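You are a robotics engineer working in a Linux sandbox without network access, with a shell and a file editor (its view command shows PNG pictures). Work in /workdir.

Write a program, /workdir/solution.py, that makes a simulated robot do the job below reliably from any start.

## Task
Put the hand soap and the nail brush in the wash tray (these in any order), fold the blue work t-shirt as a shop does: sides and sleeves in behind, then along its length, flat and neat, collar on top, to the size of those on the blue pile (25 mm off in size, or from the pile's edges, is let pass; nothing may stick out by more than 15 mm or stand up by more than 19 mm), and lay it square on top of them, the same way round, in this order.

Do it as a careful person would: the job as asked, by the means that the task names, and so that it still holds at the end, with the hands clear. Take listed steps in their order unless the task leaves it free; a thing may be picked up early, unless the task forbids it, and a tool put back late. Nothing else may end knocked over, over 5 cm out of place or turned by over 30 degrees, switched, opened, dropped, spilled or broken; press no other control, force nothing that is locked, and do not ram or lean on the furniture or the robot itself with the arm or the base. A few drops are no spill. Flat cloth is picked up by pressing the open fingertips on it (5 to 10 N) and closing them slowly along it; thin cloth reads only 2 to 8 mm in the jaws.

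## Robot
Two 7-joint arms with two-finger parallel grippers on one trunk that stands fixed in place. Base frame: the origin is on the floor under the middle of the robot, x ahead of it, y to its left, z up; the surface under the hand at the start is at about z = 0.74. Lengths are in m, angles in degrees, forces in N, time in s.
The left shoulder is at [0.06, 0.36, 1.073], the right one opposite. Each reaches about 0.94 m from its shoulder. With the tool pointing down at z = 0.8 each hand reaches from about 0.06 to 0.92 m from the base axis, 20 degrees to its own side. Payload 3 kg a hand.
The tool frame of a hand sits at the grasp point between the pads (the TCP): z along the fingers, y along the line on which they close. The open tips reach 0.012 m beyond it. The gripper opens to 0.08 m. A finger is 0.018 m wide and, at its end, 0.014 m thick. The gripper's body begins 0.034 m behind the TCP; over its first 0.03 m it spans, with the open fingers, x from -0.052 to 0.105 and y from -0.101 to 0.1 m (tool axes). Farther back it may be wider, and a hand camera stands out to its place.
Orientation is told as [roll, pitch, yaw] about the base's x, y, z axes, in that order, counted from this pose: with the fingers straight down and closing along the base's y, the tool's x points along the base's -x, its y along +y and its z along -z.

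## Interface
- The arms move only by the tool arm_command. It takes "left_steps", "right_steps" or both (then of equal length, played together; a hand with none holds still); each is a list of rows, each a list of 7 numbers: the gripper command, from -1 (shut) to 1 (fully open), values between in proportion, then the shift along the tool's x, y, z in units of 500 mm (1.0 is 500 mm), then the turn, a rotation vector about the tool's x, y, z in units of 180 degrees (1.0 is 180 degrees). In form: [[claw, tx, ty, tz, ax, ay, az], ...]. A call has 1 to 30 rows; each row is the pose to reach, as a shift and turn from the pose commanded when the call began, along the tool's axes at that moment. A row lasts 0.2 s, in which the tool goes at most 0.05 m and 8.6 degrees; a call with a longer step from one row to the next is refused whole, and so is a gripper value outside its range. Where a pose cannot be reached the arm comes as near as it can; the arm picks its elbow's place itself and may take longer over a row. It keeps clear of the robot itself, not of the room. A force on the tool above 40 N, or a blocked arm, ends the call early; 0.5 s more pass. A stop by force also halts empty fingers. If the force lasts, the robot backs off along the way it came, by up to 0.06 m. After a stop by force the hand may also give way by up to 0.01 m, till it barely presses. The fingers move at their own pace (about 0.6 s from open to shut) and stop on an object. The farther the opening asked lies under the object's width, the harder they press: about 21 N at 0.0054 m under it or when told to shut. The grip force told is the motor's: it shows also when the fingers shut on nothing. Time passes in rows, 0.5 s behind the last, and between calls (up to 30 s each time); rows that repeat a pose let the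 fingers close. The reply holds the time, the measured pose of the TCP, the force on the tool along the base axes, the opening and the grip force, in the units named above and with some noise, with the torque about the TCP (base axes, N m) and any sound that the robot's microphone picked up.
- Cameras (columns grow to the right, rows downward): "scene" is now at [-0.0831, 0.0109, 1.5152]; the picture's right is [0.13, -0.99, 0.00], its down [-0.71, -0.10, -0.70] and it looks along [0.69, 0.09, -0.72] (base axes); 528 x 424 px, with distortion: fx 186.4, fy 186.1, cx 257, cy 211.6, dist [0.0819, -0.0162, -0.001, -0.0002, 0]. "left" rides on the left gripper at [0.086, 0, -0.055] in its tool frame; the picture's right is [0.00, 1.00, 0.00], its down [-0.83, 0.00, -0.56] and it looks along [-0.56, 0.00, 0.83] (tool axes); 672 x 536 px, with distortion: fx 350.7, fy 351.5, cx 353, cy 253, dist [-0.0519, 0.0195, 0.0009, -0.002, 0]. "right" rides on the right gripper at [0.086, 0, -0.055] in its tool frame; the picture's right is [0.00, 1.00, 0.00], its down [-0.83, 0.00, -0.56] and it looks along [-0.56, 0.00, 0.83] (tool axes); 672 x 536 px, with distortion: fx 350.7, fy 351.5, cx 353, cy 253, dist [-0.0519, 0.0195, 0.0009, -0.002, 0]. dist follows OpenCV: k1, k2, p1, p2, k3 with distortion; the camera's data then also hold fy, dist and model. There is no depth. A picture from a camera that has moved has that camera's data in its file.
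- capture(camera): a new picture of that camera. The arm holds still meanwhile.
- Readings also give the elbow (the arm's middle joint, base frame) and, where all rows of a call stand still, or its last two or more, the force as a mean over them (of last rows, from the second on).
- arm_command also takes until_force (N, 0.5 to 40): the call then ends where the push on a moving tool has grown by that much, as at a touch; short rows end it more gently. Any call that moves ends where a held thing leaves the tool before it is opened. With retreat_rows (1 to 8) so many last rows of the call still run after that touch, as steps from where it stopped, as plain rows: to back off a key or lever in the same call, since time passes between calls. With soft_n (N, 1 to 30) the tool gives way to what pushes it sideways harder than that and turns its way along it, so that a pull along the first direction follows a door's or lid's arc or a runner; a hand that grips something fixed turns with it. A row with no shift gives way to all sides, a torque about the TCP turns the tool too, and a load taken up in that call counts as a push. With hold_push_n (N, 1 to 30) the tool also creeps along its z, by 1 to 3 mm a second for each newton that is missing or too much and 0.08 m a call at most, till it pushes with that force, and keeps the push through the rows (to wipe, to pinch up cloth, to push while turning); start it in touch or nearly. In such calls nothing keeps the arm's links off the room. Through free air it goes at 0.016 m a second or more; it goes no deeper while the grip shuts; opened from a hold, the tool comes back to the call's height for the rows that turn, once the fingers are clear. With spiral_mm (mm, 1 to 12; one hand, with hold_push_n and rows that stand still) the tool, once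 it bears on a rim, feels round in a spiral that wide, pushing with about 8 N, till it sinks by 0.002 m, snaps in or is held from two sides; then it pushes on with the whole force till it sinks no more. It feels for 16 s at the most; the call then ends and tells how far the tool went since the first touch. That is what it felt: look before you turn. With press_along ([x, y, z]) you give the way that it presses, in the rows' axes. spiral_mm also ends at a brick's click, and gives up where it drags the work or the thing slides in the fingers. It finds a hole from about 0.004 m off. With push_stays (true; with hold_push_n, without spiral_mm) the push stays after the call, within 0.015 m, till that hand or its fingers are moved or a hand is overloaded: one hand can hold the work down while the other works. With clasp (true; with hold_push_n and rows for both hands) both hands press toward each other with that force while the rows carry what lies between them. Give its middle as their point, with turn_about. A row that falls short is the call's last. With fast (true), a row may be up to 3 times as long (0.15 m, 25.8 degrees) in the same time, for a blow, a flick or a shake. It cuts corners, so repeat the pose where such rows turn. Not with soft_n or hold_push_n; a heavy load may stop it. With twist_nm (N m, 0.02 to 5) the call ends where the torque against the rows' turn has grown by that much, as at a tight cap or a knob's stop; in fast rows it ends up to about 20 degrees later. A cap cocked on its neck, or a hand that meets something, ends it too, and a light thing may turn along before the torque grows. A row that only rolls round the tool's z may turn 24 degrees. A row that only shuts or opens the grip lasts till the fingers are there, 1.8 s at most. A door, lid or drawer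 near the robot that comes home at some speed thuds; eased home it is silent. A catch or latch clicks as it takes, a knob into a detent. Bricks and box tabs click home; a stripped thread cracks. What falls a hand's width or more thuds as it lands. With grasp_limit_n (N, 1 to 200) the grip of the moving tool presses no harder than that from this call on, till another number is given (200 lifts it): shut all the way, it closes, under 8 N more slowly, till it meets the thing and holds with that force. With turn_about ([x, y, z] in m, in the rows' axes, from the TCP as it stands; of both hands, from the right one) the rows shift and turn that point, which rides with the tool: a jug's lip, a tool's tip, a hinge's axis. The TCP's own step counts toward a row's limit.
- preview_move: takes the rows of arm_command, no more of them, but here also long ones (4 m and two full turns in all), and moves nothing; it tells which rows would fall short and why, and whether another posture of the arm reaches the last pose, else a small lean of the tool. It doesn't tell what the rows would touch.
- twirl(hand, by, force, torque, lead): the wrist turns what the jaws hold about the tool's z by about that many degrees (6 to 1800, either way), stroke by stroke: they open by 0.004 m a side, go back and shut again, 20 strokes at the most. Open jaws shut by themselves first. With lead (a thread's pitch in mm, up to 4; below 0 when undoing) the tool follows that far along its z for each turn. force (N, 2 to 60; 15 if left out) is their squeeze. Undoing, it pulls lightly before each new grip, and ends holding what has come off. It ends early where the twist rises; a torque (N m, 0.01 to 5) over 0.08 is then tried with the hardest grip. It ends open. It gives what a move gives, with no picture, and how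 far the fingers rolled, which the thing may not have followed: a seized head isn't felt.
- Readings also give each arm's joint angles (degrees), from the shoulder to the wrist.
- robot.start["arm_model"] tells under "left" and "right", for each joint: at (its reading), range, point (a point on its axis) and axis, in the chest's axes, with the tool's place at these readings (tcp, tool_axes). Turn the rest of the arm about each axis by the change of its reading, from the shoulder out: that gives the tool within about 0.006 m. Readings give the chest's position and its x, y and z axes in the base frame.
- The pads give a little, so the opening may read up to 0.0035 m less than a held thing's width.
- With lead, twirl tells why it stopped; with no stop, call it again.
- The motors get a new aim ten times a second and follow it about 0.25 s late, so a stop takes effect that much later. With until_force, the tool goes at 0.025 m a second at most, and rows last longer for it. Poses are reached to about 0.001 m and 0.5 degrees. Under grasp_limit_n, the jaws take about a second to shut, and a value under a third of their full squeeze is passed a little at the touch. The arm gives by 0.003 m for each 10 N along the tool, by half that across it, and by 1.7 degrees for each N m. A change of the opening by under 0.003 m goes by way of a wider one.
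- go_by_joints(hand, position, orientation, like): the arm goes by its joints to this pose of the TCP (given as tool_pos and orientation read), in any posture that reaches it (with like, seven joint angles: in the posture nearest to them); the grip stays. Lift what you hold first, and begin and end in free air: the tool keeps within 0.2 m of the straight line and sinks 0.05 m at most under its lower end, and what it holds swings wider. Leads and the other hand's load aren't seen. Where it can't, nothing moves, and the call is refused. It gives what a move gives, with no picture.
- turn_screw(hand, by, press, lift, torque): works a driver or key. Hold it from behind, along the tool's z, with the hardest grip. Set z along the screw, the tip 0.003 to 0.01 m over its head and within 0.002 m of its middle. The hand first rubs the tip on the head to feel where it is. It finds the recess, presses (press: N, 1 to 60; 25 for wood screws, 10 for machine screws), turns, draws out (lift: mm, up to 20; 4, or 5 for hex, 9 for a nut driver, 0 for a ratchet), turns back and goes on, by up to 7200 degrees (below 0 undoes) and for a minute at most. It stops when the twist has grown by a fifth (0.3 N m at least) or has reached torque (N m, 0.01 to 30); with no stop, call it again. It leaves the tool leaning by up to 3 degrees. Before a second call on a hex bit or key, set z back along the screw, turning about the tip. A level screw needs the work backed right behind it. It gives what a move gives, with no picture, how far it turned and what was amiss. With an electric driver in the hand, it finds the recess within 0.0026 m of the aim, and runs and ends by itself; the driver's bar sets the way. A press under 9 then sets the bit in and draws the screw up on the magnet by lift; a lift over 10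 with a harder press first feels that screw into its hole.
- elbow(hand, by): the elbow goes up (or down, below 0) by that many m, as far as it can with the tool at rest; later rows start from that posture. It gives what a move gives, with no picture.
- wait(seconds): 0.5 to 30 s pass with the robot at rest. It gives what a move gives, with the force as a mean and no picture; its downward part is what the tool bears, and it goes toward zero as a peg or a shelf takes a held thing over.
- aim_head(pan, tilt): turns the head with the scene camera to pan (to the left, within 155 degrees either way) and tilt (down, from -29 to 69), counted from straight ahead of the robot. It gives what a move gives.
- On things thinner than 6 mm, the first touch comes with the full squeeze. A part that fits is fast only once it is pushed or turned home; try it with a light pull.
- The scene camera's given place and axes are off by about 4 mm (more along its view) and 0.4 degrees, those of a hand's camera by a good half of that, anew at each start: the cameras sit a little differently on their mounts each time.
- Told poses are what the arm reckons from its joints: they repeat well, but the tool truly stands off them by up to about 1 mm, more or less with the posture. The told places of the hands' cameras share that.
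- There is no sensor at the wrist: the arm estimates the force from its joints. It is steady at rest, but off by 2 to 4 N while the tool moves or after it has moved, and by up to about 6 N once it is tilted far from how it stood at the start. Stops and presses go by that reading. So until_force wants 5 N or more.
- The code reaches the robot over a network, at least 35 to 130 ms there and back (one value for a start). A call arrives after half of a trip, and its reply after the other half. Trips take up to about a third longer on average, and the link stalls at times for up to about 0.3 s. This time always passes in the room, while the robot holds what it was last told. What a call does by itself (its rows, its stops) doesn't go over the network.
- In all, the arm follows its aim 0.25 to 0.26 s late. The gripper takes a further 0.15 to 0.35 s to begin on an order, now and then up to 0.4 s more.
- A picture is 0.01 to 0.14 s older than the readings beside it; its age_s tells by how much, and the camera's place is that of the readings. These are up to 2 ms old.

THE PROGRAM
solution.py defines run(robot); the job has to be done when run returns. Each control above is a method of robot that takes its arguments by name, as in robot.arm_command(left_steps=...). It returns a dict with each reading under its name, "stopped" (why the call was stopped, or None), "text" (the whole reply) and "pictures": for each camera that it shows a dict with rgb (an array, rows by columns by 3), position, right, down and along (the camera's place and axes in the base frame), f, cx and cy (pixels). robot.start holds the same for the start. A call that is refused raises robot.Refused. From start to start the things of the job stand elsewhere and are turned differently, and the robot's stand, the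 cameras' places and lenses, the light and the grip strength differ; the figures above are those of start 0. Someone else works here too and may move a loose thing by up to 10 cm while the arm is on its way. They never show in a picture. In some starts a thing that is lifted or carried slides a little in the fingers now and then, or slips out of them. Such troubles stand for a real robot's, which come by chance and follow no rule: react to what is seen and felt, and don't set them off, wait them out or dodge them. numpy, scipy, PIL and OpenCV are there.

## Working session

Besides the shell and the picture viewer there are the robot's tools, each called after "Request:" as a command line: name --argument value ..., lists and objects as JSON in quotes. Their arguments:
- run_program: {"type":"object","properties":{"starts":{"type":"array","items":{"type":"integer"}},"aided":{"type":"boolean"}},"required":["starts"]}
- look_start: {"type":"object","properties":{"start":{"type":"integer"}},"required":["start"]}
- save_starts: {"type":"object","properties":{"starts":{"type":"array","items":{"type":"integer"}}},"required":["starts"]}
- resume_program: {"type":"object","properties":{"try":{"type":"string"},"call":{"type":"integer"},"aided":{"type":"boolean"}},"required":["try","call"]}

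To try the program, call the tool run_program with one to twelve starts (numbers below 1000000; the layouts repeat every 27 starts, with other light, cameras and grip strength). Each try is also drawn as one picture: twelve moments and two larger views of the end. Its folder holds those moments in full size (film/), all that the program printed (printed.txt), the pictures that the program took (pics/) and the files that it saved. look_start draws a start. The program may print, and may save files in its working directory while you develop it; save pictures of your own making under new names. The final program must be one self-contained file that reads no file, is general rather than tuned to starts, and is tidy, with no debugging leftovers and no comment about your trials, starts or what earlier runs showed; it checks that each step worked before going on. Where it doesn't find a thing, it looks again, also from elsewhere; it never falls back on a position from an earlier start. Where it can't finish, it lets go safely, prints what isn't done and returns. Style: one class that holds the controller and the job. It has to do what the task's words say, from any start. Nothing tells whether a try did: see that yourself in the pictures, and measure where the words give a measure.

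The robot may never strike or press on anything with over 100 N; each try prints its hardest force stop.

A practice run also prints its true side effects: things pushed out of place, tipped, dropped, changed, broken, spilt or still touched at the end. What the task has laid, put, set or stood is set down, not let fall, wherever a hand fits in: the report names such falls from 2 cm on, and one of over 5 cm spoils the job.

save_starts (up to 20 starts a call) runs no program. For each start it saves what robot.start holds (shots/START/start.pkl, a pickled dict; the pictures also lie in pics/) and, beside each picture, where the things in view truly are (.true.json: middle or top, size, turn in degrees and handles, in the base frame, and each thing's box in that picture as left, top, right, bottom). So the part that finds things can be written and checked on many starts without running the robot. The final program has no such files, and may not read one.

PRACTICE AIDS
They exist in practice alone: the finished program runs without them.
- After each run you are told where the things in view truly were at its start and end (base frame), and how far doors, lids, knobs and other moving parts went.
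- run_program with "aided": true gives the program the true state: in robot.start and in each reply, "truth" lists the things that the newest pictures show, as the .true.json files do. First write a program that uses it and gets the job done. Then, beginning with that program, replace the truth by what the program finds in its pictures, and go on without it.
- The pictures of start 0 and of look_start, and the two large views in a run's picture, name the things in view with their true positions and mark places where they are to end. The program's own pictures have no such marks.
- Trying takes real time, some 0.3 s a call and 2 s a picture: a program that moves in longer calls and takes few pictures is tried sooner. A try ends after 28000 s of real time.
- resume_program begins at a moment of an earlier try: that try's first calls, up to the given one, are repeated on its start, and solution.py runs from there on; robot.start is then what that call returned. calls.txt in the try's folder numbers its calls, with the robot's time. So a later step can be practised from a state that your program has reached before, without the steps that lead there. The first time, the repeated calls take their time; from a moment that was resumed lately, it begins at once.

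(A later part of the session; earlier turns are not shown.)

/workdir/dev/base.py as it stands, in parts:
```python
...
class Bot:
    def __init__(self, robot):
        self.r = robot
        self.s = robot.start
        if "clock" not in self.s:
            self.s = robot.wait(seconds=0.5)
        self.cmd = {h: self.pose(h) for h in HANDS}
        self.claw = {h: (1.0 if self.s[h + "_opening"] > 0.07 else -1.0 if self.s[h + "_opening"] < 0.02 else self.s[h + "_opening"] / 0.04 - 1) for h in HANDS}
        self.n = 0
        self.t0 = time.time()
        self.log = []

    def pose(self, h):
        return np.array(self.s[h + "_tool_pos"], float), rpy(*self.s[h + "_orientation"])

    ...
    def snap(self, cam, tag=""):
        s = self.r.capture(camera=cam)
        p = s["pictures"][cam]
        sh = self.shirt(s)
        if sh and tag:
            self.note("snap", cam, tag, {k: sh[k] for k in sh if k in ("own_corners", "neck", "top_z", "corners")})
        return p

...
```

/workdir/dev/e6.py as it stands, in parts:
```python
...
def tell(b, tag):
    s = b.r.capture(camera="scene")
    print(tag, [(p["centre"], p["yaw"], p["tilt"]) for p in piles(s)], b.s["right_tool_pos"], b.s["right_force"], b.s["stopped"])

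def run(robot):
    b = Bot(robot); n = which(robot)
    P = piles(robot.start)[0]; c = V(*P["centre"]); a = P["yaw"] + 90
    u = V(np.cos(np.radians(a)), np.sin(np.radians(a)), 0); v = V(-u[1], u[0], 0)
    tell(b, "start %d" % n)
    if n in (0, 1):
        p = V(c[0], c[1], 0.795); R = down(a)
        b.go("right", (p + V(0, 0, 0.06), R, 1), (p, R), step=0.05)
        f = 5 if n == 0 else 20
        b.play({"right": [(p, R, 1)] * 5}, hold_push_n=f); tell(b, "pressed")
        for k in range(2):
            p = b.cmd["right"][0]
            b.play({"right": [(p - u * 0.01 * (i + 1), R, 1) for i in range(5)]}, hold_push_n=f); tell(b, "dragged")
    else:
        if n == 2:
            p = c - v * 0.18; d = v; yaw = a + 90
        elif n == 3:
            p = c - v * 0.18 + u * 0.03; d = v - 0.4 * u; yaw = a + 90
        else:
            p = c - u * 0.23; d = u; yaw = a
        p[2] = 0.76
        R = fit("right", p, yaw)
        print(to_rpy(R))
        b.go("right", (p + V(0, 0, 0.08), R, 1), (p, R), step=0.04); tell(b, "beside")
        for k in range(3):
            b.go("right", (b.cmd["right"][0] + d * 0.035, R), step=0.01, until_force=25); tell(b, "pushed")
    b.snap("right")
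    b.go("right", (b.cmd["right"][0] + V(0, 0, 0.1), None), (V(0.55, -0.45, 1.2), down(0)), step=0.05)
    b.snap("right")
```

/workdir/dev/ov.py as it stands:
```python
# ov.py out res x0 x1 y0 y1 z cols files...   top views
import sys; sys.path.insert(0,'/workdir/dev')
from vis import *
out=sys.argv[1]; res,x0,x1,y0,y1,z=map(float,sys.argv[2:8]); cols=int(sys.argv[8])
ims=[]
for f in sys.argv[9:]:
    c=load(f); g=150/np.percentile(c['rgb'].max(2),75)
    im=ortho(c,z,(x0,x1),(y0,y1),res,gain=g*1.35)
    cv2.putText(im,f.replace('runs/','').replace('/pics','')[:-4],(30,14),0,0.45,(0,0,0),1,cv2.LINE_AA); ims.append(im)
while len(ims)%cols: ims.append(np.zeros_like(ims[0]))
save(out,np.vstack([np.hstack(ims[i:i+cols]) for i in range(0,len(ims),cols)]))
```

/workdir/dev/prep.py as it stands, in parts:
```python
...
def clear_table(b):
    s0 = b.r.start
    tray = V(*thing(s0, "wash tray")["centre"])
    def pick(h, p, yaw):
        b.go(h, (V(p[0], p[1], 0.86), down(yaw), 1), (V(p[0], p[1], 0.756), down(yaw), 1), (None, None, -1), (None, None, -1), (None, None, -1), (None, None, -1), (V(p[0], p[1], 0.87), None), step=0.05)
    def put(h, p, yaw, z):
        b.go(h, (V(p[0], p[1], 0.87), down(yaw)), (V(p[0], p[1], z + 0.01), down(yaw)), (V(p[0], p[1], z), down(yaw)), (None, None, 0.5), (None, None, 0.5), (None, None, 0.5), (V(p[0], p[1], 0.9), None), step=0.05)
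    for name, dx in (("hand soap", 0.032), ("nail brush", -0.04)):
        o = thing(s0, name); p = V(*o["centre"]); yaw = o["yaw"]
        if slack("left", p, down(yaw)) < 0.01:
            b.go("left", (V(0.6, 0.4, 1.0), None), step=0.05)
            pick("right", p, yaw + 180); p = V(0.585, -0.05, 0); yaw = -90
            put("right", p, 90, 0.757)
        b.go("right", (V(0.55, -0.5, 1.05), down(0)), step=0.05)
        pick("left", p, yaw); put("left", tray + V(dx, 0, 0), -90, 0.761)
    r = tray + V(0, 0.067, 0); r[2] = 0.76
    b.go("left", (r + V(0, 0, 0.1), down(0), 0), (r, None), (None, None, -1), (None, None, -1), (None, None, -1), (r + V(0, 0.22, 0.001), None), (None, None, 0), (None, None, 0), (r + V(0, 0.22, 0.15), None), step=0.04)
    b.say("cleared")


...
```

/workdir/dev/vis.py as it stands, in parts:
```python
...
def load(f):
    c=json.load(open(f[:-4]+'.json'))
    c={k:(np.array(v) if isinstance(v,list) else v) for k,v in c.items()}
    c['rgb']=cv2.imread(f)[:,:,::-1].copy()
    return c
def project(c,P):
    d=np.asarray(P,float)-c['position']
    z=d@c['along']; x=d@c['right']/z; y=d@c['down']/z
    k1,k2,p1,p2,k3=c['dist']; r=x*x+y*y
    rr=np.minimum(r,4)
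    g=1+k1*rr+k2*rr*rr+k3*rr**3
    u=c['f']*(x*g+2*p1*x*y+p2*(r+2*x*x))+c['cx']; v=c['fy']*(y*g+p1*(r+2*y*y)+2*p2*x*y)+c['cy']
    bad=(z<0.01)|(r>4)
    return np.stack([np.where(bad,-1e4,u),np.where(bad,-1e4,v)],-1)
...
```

View /tmp/a.png

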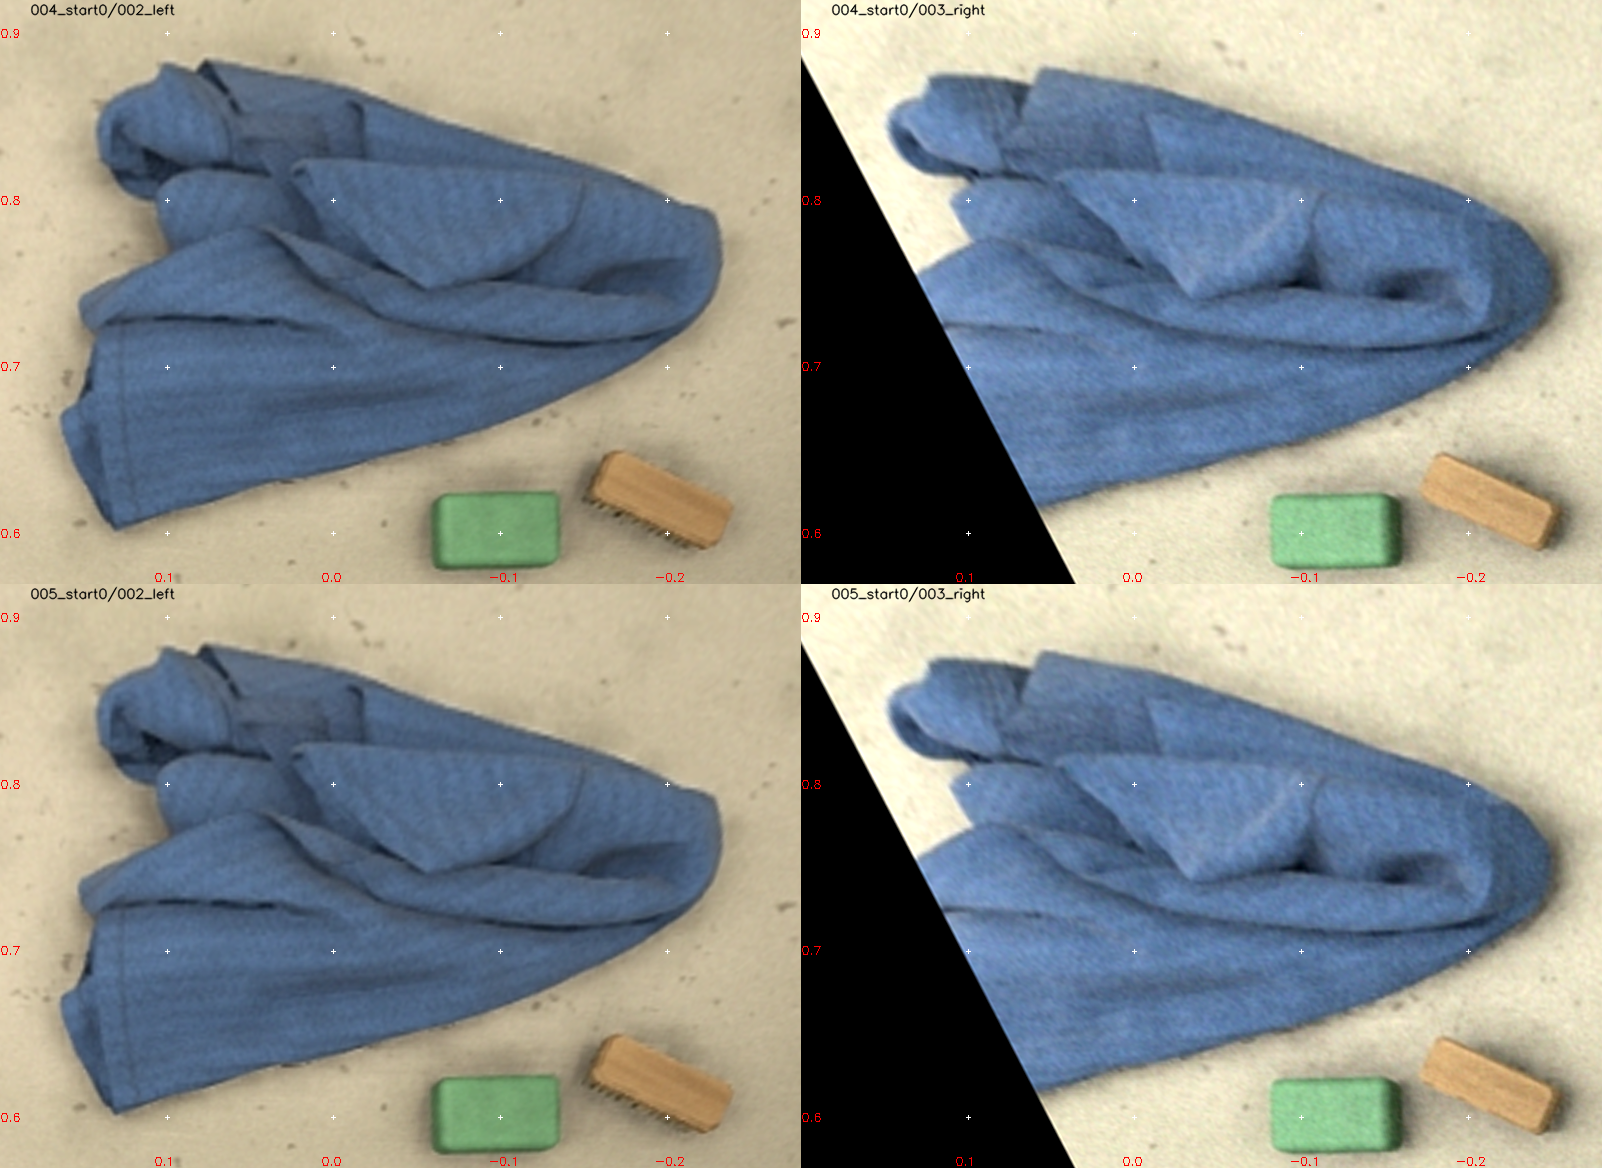

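```bash
mkdir -p /workdir/src; cd /workdir/src; cat > a_head.py <<'EOF'
"""Put the soap and the nail brush in the wash tray, fold the work t-shirt and lay it on the pile.

A hand's pose is the vector [x, y, z, yaw, lean toward +x, lean toward +y] (m, degrees).
A thing on the table is the vector [x, y, heading of its long side, length, width].
"""
import cv2
import numpy as np
from scipy import ndimage
from scipy.spatial.transform import Rotation

HANDS = ("left", "right")
SHOULDER = {"left": np.array([0.06, 0.36, 1.073]), "right": np.array([0.06, -0.36, 1.073])}
FINGERS_DOWN = np.diag([-1.0, 1.0, -1.0])
WIDE = 0.08                     # the gripper's full opening
TIP = 0.012                     # the fingertips reach this far beyond the TCP
TABLE = 0.74
CLOTH = TABLE + 0.004           # top of a shirt that lies flat

# The top view: a grid on a level plane, rows along x and columns along y.
CELL = 0.002
GRID = np.stack(np.meshgrid(np.arange(0.3, 1.3, CELL), np.arange(-0.95, 0.95, CELL), indexing="ij"), -1)

# Colour, rough length and width, and the heights between which the outline is seen.
THINGS = {
    "hand soap": ("green", 0.075, 0.046, 0.744, 0.762),
    "nail brush": ("wood", 0.084, 0.032, 0.758, 0.765),
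    "wash tray": ("yellow", 0.16, 0.14, 0.755, 0.762),
    "pile": ("blue", 0.372, 0.286, 0.762, 0.775),
}

# The shirt's cut.
HALF_BODY = 0.25                # from the middle line to a side seam
FOLD_LINE = 0.59                # from hem to shoulder, where a side is folded in


def vec(*values):
    return np.array(values, float)


def unit(heading):
    return vec(np.cos(np.radians(heading)), np.sin(np.radians(heading)))


def heading_of(direction):
    return np.degrees(np.arctan2(direction[1], direction[0]))


def nearest_turn(angle, to, period=360):
    return to + (angle - to + period / 2) % period - period / 2


def pose(xy, z, yaw=0, lean=(0, 0)):
    return vec(xy[0], xy[1], z, yaw, lean[0], lean[1])


def shifted(hand_pose, xy=(0, 0), z=0):
    return hand_pose + pose(xy, z)


def tilt(lean):
    return Rotation.from_rotvec(np.radians([lean[1], -lean[0], 0]))


def axes_of(hand_pose):
    turn = tilt(hand_pose[4:]) * Rotation.from_euler("z", hand_pose[3], degrees=True)
    return turn.as_matrix() @ FINGERS_DOWN


def turn_between(axes, other):
    return Rotation.from_matrix(axes.T @ other).as_rotvec()


def spare_reach(hand, hand_pose):
    """How much farther the arm could stretch at this pose."""
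    along = axes_of(hand_pose)[:, 2]
    arm = SHOULDER[hand] - (hand_pose[:3] - 0.207 * along)
    rise = arm @ along
    return 0.7194 - np.hypot(rise, np.sqrt(arm @ arm - rise * rise) - 0.088)


def reaching(hand, xy, z, yaw, level_tips=False):
    """The pose with the least lean that reaches a point; with level_tips both fingertips stay at one height."""
    outward = heading_of(np.array(xy) - SHOULDER[hand][:2])
    way = unit(nearest_turn(yaw, outward, 180) if level_tips else outward)
    options = [pose(xy, z, yaw, way * lean) for lean in range(0, 110, 2)]
    return max(options, key=lambda option: min(spare_reach(hand, option), 0.01))


def project(picture, points):
    """The pixels at which a picture shows these points."""
    rays = points - picture["position"]
    depth = np.maximum(rays @ np.array(picture["along"]), 1e-3)
    x, y = rays @ np.array(picture["right"]) / depth, rays @ np.array(picture["down"]) / depth
    k1, k2, p1, p2, k3 = picture["dist"]
    r2 = np.minimum(x * x + y * y, 4)
    gain = 1 + r2 * (k1 + r2 * (k2 + r2 * k3))
    column = picture["f"] * (x * gain + 2 * p1 * x * y + p2 * (r2 + 2 * x * x)) + picture["cx"]
    row = picture["fy"] * (y * gain + 2 * p2 * x * y + p1 * (r2 + 2 * y * y)) + picture["cy"]
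    return column.astype(np.float32), row.astype(np.float32)


def top_view(picture, layer, z):
    """A layer of the picture, cast on the level plane at height z."""
    column, row = project(picture, np.dstack([GRID, np.full(GRID.shape[:2], z)]))
    return cv2.remap(layer.astype(np.float32), column, row, cv2.INTER_LINEAR)


def disc(radius):
    side = 2 * int(round(radius / CELL)) + 1
    return cv2.getStructuringElement(cv2.MORPH_ELLIPSE, (side, side))


def grown(mask, radius):
    change = cv2.dilate if radius > 0 else cv2.erode
    return change(mask.astype(np.uint8), disc(abs(radius))) > 0


def patches(mask, least_area):
    """The connected parts of a top view's mask, the largest first."""
    labels, _ = ndimage.label(mask)
    areas = np.bincount(labels.ravel())[1:] * CELL ** 2
    return [labels == index + 1 for index in np.argsort(-areas) if areas[index] >= least_area]


def box_around(points):
    centre, size, angle = cv2.minAreaRect((points * 1000).astype(np.float32))
    heading = nearest_turn(angle if size[0] >= size[1] else angle + 90, 0, 180)
    return vec(centre[0] / 1000, centre[1] / 1000, heading, max(size) / 1000 + CELL / 2, min(size) / 1000 + CELL / 2)


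def in_frame(points, frame):
    """Points as [along, to the left of] a frame [x, y, heading]."""
    return (points - frame[:2]) @ np.stack([unit(frame[2]), unit(frame[2] + 90)], 1)


def from_frame(frame, along, left):
    return frame[:2] + along * unit(frame[2]) + left * unit(frame[2] + 90)


def covered_by(box, margin=0.0):
    return (np.abs(in_frame(GRID, box)) <= box[3:5] / 2 + margin).all(-1)


def profile(points, axis, side):
    """The outline of points on one side (+1 or -1) of an axis: stations across it, and the reach at each."""
    across = np.round(points[:, 1 - axis] / (2 * CELL)).astype(int)
    stations = np.unique(across)
    return stations * 2 * CELL, side * np.array(ndimage.maximum(side * points[:, axis], across - stations[0] + 1, stations - stations[0] + 1))


def fit_line(stations, values):
    """Slope and offset of the line that most of the values follow."""
    first, second = np.triu_indices(len(stations), max(1, len(stations) // 4))
    slope = np.median((values[second] - values[first]) / (stations[second] - stations[first]))
    return slope, np.median(values - slope * stations)


class Job:
    def __init__(self, robot):
        self.robot = robot
        self.state = robot.start
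        self.aim = {hand: self.measured(hand, 0) for hand in HANDS}
        self.gap = {hand: WIDE for hand in HANDS}
        self.table_colour = {}

    # ---- moving ----

    def measured(self, hand, near_yaw):
        turn = Rotation.from_euler("xyz", self.state[hand + "_orientation"], degrees=True)
        along = turn.apply([0, 0, -1])
        lean = unit(heading_of(along)) * np.degrees(np.arccos(np.clip(-along[2], -1, 1)))
        yaw = heading_of((tilt(lean).inv() * turn).apply([1, 0, 0]))
        return vec(*self.state[hand + "_tool_pos"], nearest_turn(yaw, near_yaw), *lean)

    def opening(self, hand):
        return self.state[hand + "_opening"]

    def play(self, rows, **options):
        """Play a list of (pose, opening) for each hand. Tells whether it ran to its end."""
        count = len(next(iter(rows.values())))
        for first in range(0, count, 30):
            steps = {}
            for hand in rows:
                origin, axes = self.aim[hand][:3], axes_of(self.aim[hand])
                part = rows[hand][first:first + 30]
                steps[hand + "_steps"] = [
                    vec(2 * gap / WIDE - 1, *((goal[:3] - origin) @ axes / 0.5), *(turn_between(axes, axes_of(goal)) / np.pi)).tolist()
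                    for goal, gap in part]
            self.state = self.robot.arm_command(**steps, **options)
            for hand in rows:
                goal, self.gap[hand] = rows[hand][first:first + 30][-1]
                actual = self.measured(hand, self.aim[hand][3] if self.state["stopped"] else goal[3])
                strayed = np.linalg.norm(actual[:3] - goal[:3]) > 0.0025 or np.abs(actual[3:] - goal[3:]).max() > 1
                self.aim[hand] = actual if strayed or "hold_push_n" in options else goal
            if self.state["stopped"]:
                return False
        return True

    def move(self, paths, speed=0.23, rest=0, gaps=None, **options):
        """Lead each hand through its poses, both in step, easing in and out."""
        count = max(map(len, paths.values()))
        keys = {hand: np.array([self.aim[hand], *path, *path[-1:] * (count - len(path))]) for hand, path in paths.items()}
        legs = np.full(count, 1e-3)
        for key in keys.values():
            change = np.diff(key, axis=0)
            turn = np.hypot(change[:, 3], np.linalg.norm(change[:, 4:], axis=1)) + np.abs(change[:, 3]) * key[1:, 4:].any(1) * 0.3
            legs = np.max([legs, np.linalg.norm(change[:, :3], axis=1) / speed, turn / 38], 0)
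        times = np.append(0, np.cumsum(legs))
        ramp = min(0.6, times[-1])
        middles = 0.2 * (np.arange(np.ceil((times[-1] + ramp) / 0.2)) + 0.5)
        pace = np.minimum(1, np.minimum(middles, middles[::-1]) / ramp)
        moments = np.append(np.cumsum(pace) / pace.sum(), np.ones(rest)) * times[-1]
        return self.play({hand: [(vec(*(np.interp(moment, times, values) for values in key.T)), (gaps or self.gap).get(hand, self.gap[hand]))
                                 for moment in moments] for hand, key in keys.items()}, **options)

    def travel(self, paths, **options):
        """A move on which nothing should be met."""
        if not self.move(paths, **options):
            raise RuntimeError(f"a hand was stopped on its way ({self.state['stopped']})")

    def grip(self, gaps, rows=3, **options):
        return self.play({hand: [(self.aim[hand], gap)] * rows for hand, gap in gaps.items()}, **options)

    def pinch(self, spots, gap):
        """Press the open fingertips on flat cloth and shut them along it. Tells the hands that caught nothing."""
        gaps = dict.fromkeys(spots, gap)
        self.travel({hand: [shifted(spot, z=0.05), shifted(spot, z=0.012)] for hand, spot in spots.items()}, gaps=gaps)
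        self.move({hand: [spot] for hand, spot in spots.items()}, speed=0.05)
        closing = [gap, *np.linspace(gap, 0, 6)[1:], 0]
        self.play({hand: [(self.aim[hand], step) for step in closing] for hand in spots}, hold_push_n=7)
        return [hand for hand in spots if self.opening(hand) < 0.0012]

    # ---- seeing ----

    def look(self, hand):
        """A picture from a hand's camera, with a mask for each colour of the job."""
        picture = dict(self.robot.capture(camera=hand)["pictures"][hand])
        return self.sort_colours(hand, picture)

    def sort_colours(self, hand, picture):
        colour = np.log(cv2.GaussianBlur(picture["rgb"].astype(np.float32), (0, 0), 1) + 4)
        clear = np.zeros(colour.shape[:2], bool)
        clear[2:342, 2:-2] = True          # the fingers fill the rows below
        if hand not in self.table_colour:
            samples = colour[clear]
            self.table_colour[hand] = np.median(samples[samples[:, 0] > np.percentile(samples[:, 0], 70)], 0)
        red, green, blue = np.moveaxis(colour - self.table_colour[hand], -1, 0)
        lit = clear & (green > -2)
        picture["masks"] = {
            "clear": clear,
            "blue": clear & (blue - red > 0.36) & (blue - green > 0.15),
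            "green": lit & (green - red > 0.2) & (green - blue > 0.05),
            "wood": lit & (green - red < -0.1) & (blue - red < -0.24) & (green - blue < 0.48),
            "yellow": lit & (green - blue > 0.55),
            "table": clear & (green > -0.45) & (np.abs(blue - red) < 0.15),
        }
        return picture

    @staticmethod
    def seen(picture, colour, *heights):
        """Where a colour lies in the top view; with several heights, the ground plan of a thing that spans them."""
        return np.all([top_view(picture, picture["masks"][colour], z) > 0.5 for z in heights], 0)

    def spot(self, picture, name):
        """Where a picture shows the whole of a thing, or None."""
        colour, length, width, low, high = THINGS[name]
        mask = ndimage.binary_fill_holes(grown(grown(self.seen(picture, colour, low, high), 0.002), -0.002))
        mask = grown(grown(mask, -width / 8), width / 8)
        hidden = grown(~self.seen(picture, "clear", low, high), 0.002)
        for patch in patches(mask, 0.55 * length * width):
            box = box_around(GRID[patch])
            filled = patch.sum() * CELL ** 2 / (box[3] * box[4])
            if filled > 0.8 and np.abs(box[3:] / (length, width) - 1).max() < 0.25 and not (patch & hidden).any():
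                return box
        return None

    def survey(self, views):
        """Raise the hands over these places across the table and take a picture with each."""
        low = {hand: [shifted(self.aim[hand], z=0.08)] for hand in views if self.aim[hand][2] < TABLE + 0.1}
        self.travel({hand: low.get(hand, [self.aim[hand]]) + [pose((0.55, y), 1.25)] for hand, y in views.items()},
                    gaps=dict.fromkeys(views, WIDE))
        return [self.look(hand) for hand in views]

    def find(self, name, pictures=()):
        """Find a thing in the pictures at hand, else look for it from other places."""
        for views in (None, {"left": 0.25, "right": -0.4}, {"left": 0.55, "right": -0.1}, {"left": 0.0, "right": -0.6}):
            for picture in self.survey(views) if views else pictures:
                box = self.spot(picture, name)
                if box is not None:
                    return box
        raise RuntimeError(f"the {name} is not to be seen")

    def shirt_in(self, picture, *heights):
        """The shirt's outline in the top view: the largest blue patch on the table beside the pile."""
        mask = ndimage.binary_fill_holes(self.seen(picture, "blue", *heights))
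        mask &= ~covered_by(self.pile, 0.02) & (GRID[..., 1] < self.table_end)
        found = patches(grown(grown(mask, -0.004), 0.004), 0.02)
        return found[0] if found else None

    def take_stock(self):
        pictures = self.survey({"left": 0.25, "right": -0.4})
        table = patches(grown(grown(self.seen(pictures[0], "table", TABLE), -0.01), 0.01), 0.05)
        if not table:
            raise RuntimeError("the table is not to be seen")
        self.table_front = np.median(profile(GRID[table[0]], 0, -1)[1])
        self.table_end = np.percentile(profile(GRID[table[0]], 1, 1)[1], 70)
        self.tray = self.tray_home = self.find("wash tray", pictures)
        self.pile = self.pile_home = self.find("pile", pictures[::-1])
        return pictures
EOF
cat > /workdir/dev/t1.py <<'EOF'
import sys,glob,json,time; sys.path.insert(0,'/workdir/dev'); sys.path.insert(0,'/workdir/src')
import vis
from a_head import *
J=Job.__new__(Job)
for f in sys.argv[1:]:
    J.table_colour={}
    p=J.sort_colours('x',vis.load(f)); t=time.time()
    print(f,np.round(p['position'],2),np.exp(J.table_colour['x']).round())
    for n in THINGS:
        b=J.spot(p,n)
        if b is not None: print('   ',n,b.round(3))
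    table = patches(grown(grown(J.seen(p, "table", TABLE), -0.01), 0.01), 0.05)
    print('    table',np.median(profile(GRID[table[0]], 0, -1)[1]).round(3), np.percentile(profile(GRID[table[0]], 1, 1)[1], 70).round(3), round(time.time()-t,1))
EOF
cd /workdir; python dev/t1.py runs/004_start0/pics/00[23]*.png runs/011_start[01]/pics/011_right.png runs/009_start6/pics/03[45]*.png runs/007_start9/pics/03[34]*.png runs/007_start11/pics/03[34]*.png runs/007_start17/pics/02[89]*.png
```

```text
runs/004_start0/pics/002_left.png [0.46 0.15 1.35] [188. 176. 148.]
    hand soap [ 6.07e-01 -1.06e-01 -9.00e+01  6.90e-02  4.30e-02]
    nail brush [ 6.2300e-01 -2.0400e-01  6.4983e+01  8.4000e-02  3.2000e-02]
    wash tray [0.697 0.331 0.    0.159 0.139]
    table 0.54 0.704 0.7
runs/004_start0/pics/003_right.png [ 0.51 -0.45  1.35] [153. 148. 129.]
    hand soap [ 6.05e-01 -1.08e-01 -9.00e+01  6.90e-02  4.30e-02]
    nail brush [ 6.2200e-01 -2.0900e-01  6.5225e+01  8.3000e-02  3.2000e-02]
    pile [ 0.786 -0.543 -5.711  0.35   0.278]
    table 0.536 0.287 0.7
runs/011_start0/pics/011_right.png [ 0.47 -0.45  1.25] [156. 151. 132.]
    hand soap [ 6.05e-01 -1.10e-01 -9.00e+01  6.90e-02  4.30e-02]
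    nail brush [ 6.2100e-01 -2.1000e-01  6.6038e+01  8.3000e-02  3.1000e-02]
    pile [ 0.778 -0.541 -6.582  0.345  0.277]
    table 0.536 0.056 0.6
runs/011_start1/pics/011_right.png [ 0.47 -0.45  1.25] [140. 131. 104.]
    hand soap [ 6.0600e-01 -1.0200e-01 -6.0255e+01  7.3000e-02  4.3000e-02]
    nail brush [ 5.6400e-01 -2.6900e-01  7.5964e+01  8.4000e-02  3.3000e-02]
    pile [ 0.74  -0.416  0.     0.353  0.285]
    table 0.532 -0.05 1.1
runs/009_start6/pics/034_left.png [0.46 0.3  1.3 ] [140. 129. 105.]
    nail brush [ 6.48e-01  5.48e-01 -9.00e+01  8.10e-02  3.30e-02]
    wash tray [0.683 0.544 0.    0.159 0.137]
    table 0.858 0.694 0.7
runs/009_start6/pics/035_right.png [ 0.47 -0.1   1.3 ] [149. 138. 115.]
    pile [ 0.831 -0.463 -4.814  0.35   0.275]
    table 0.843 0.569 0.7
runs/007_start9/pics/033_left.png [0.46 0.3  1.3 ] [131. 126. 107.]
    table 0.662 0.696 0.7
runs/007_start9/pics/034_right.png [ 0.46 -0.15  1.3 ] [137. 132. 110.]
    pile [ 0.814 -0.536  7.496  0.35   0.282]
    table 0.78 0.536 0.7
runs/007_start11/pics/033_left.png [0.46 0.3  1.3 ] [176. 176. 163.]
    hand soap [ 7.28e-01  5.54e-01 -9.00e+01  6.90e-02  4.10e-02]
    nail brush [ 6.480e-01  5.560e-01 -8.682e+01  8.200e-02  3.400e-02]
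    wash tray [0.682 0.55  0.    0.157 0.137]
    table 0.808 0.7 0.8
runs/007_start11/pics/034_right.png [ 0.46 -0.15  1.3 ] [158. 157. 145.]
    pile [ 0.834 -0.421 -4.677  0.352  0.275]
    table 0.797 0.537 0.7
runs/007_start17/pics/028_scene.png [-0.08  0.01  1.51] [174. 170. 161.]
    pile [ 0.839 -0.497 19.983  0.332  0.275]
    table 0.528 0.69 0.7
```

```bash
cd /workdir; python dev/ov.py /tmp/a.png 0.0005 0.6 0.88 0.02 0.25 0.748 3 runs/007_start11/pics/022_left.png runs/007_start17/pics/017_left.png runs/007_start6/pics/022_left.png $(ls runs/007_start[089]/pics/0[12][27]_left.png); head -3 runs/007_start{11,17,6,0,8,9}/printed.txt | cut -c1-100 | grep -v '^$' | grep -E '^\[0|==>'; python - <<'EOF'
import sys; sys.path.insert(0,'/workdir/dev'); sys.path.insert(0,'/workdir/src')
import vis
from a_head import *
np.set_printoptions(suppress=True)
J=Job.__new__(Job)
for f in ['runs/004_start0/pics/002_left.png','runs/004_start0/pics/003_right.png']:
    J.table_colour={}; J.pile=vec(0.786,-0.543,-5.7,0.35,0.278); J.table_end=0.7
    p=J.sort_colours('x',vis.load(f))
    P=GRID[J.shirt_in(p,0.745,0.77)]; c=P.mean(0); w,v=np.linalg.eigh(np.cov(P.T)); fr=vec(*c,nearest_turn(heading_of(v[:,1]),90,180))
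    Q=in_frame(P,fr); print(fr,np.sqrt(w),len(P)*CELL**2,(Q[:,0]**3).mean(),Q.min(0),Q.max(0))
    print(in_frame(np.array([[0.803,0.028],[0.795,-0.133],[0.738,-0.05],[0.737,0.151],[0.79,0.0]]),fr))
EOF
```

```text
==> runs/007_start11/printed.txt <==
==> runs/007_start17/printed.txt <==
==> runs/007_start6/printed.txt <==
==> runs/007_start0/printed.txt <==
==> runs/007_start8/printed.txt <==
==> runs/007_start9/printed.txt <==
[ 0.75212059 -0.01405433 98.52680577] [0.06171919 0.09820894] 0.067732 -0.0002452529088038664 [-0.21996691 -0.14505833] [0.18658107 0.11839872]
[[ 0.03404549 -0.0565525 ]
 [-0.12398873 -0.02476912]
 [-0.03345466  0.01929425]
 [ 0.16547188 -0.00951949]
 [ 0.00828252 -0.03954458]]
[ 0.76024678 -0.02848676 83.5603698 ] [0.0578967  0.09289468] 0.062372 -0.00019913202385349305 [-0.20866764 -0.1084318 ] [0.18809993 0.14156103]
[[ 0.0609254  -0.03614813]
 [-0.09995603 -0.04625577]
 [-0.02387262  0.01969357]
 [ 0.17574703  0.04323067]
 [ 0.03164403 -0.02637053]]
```

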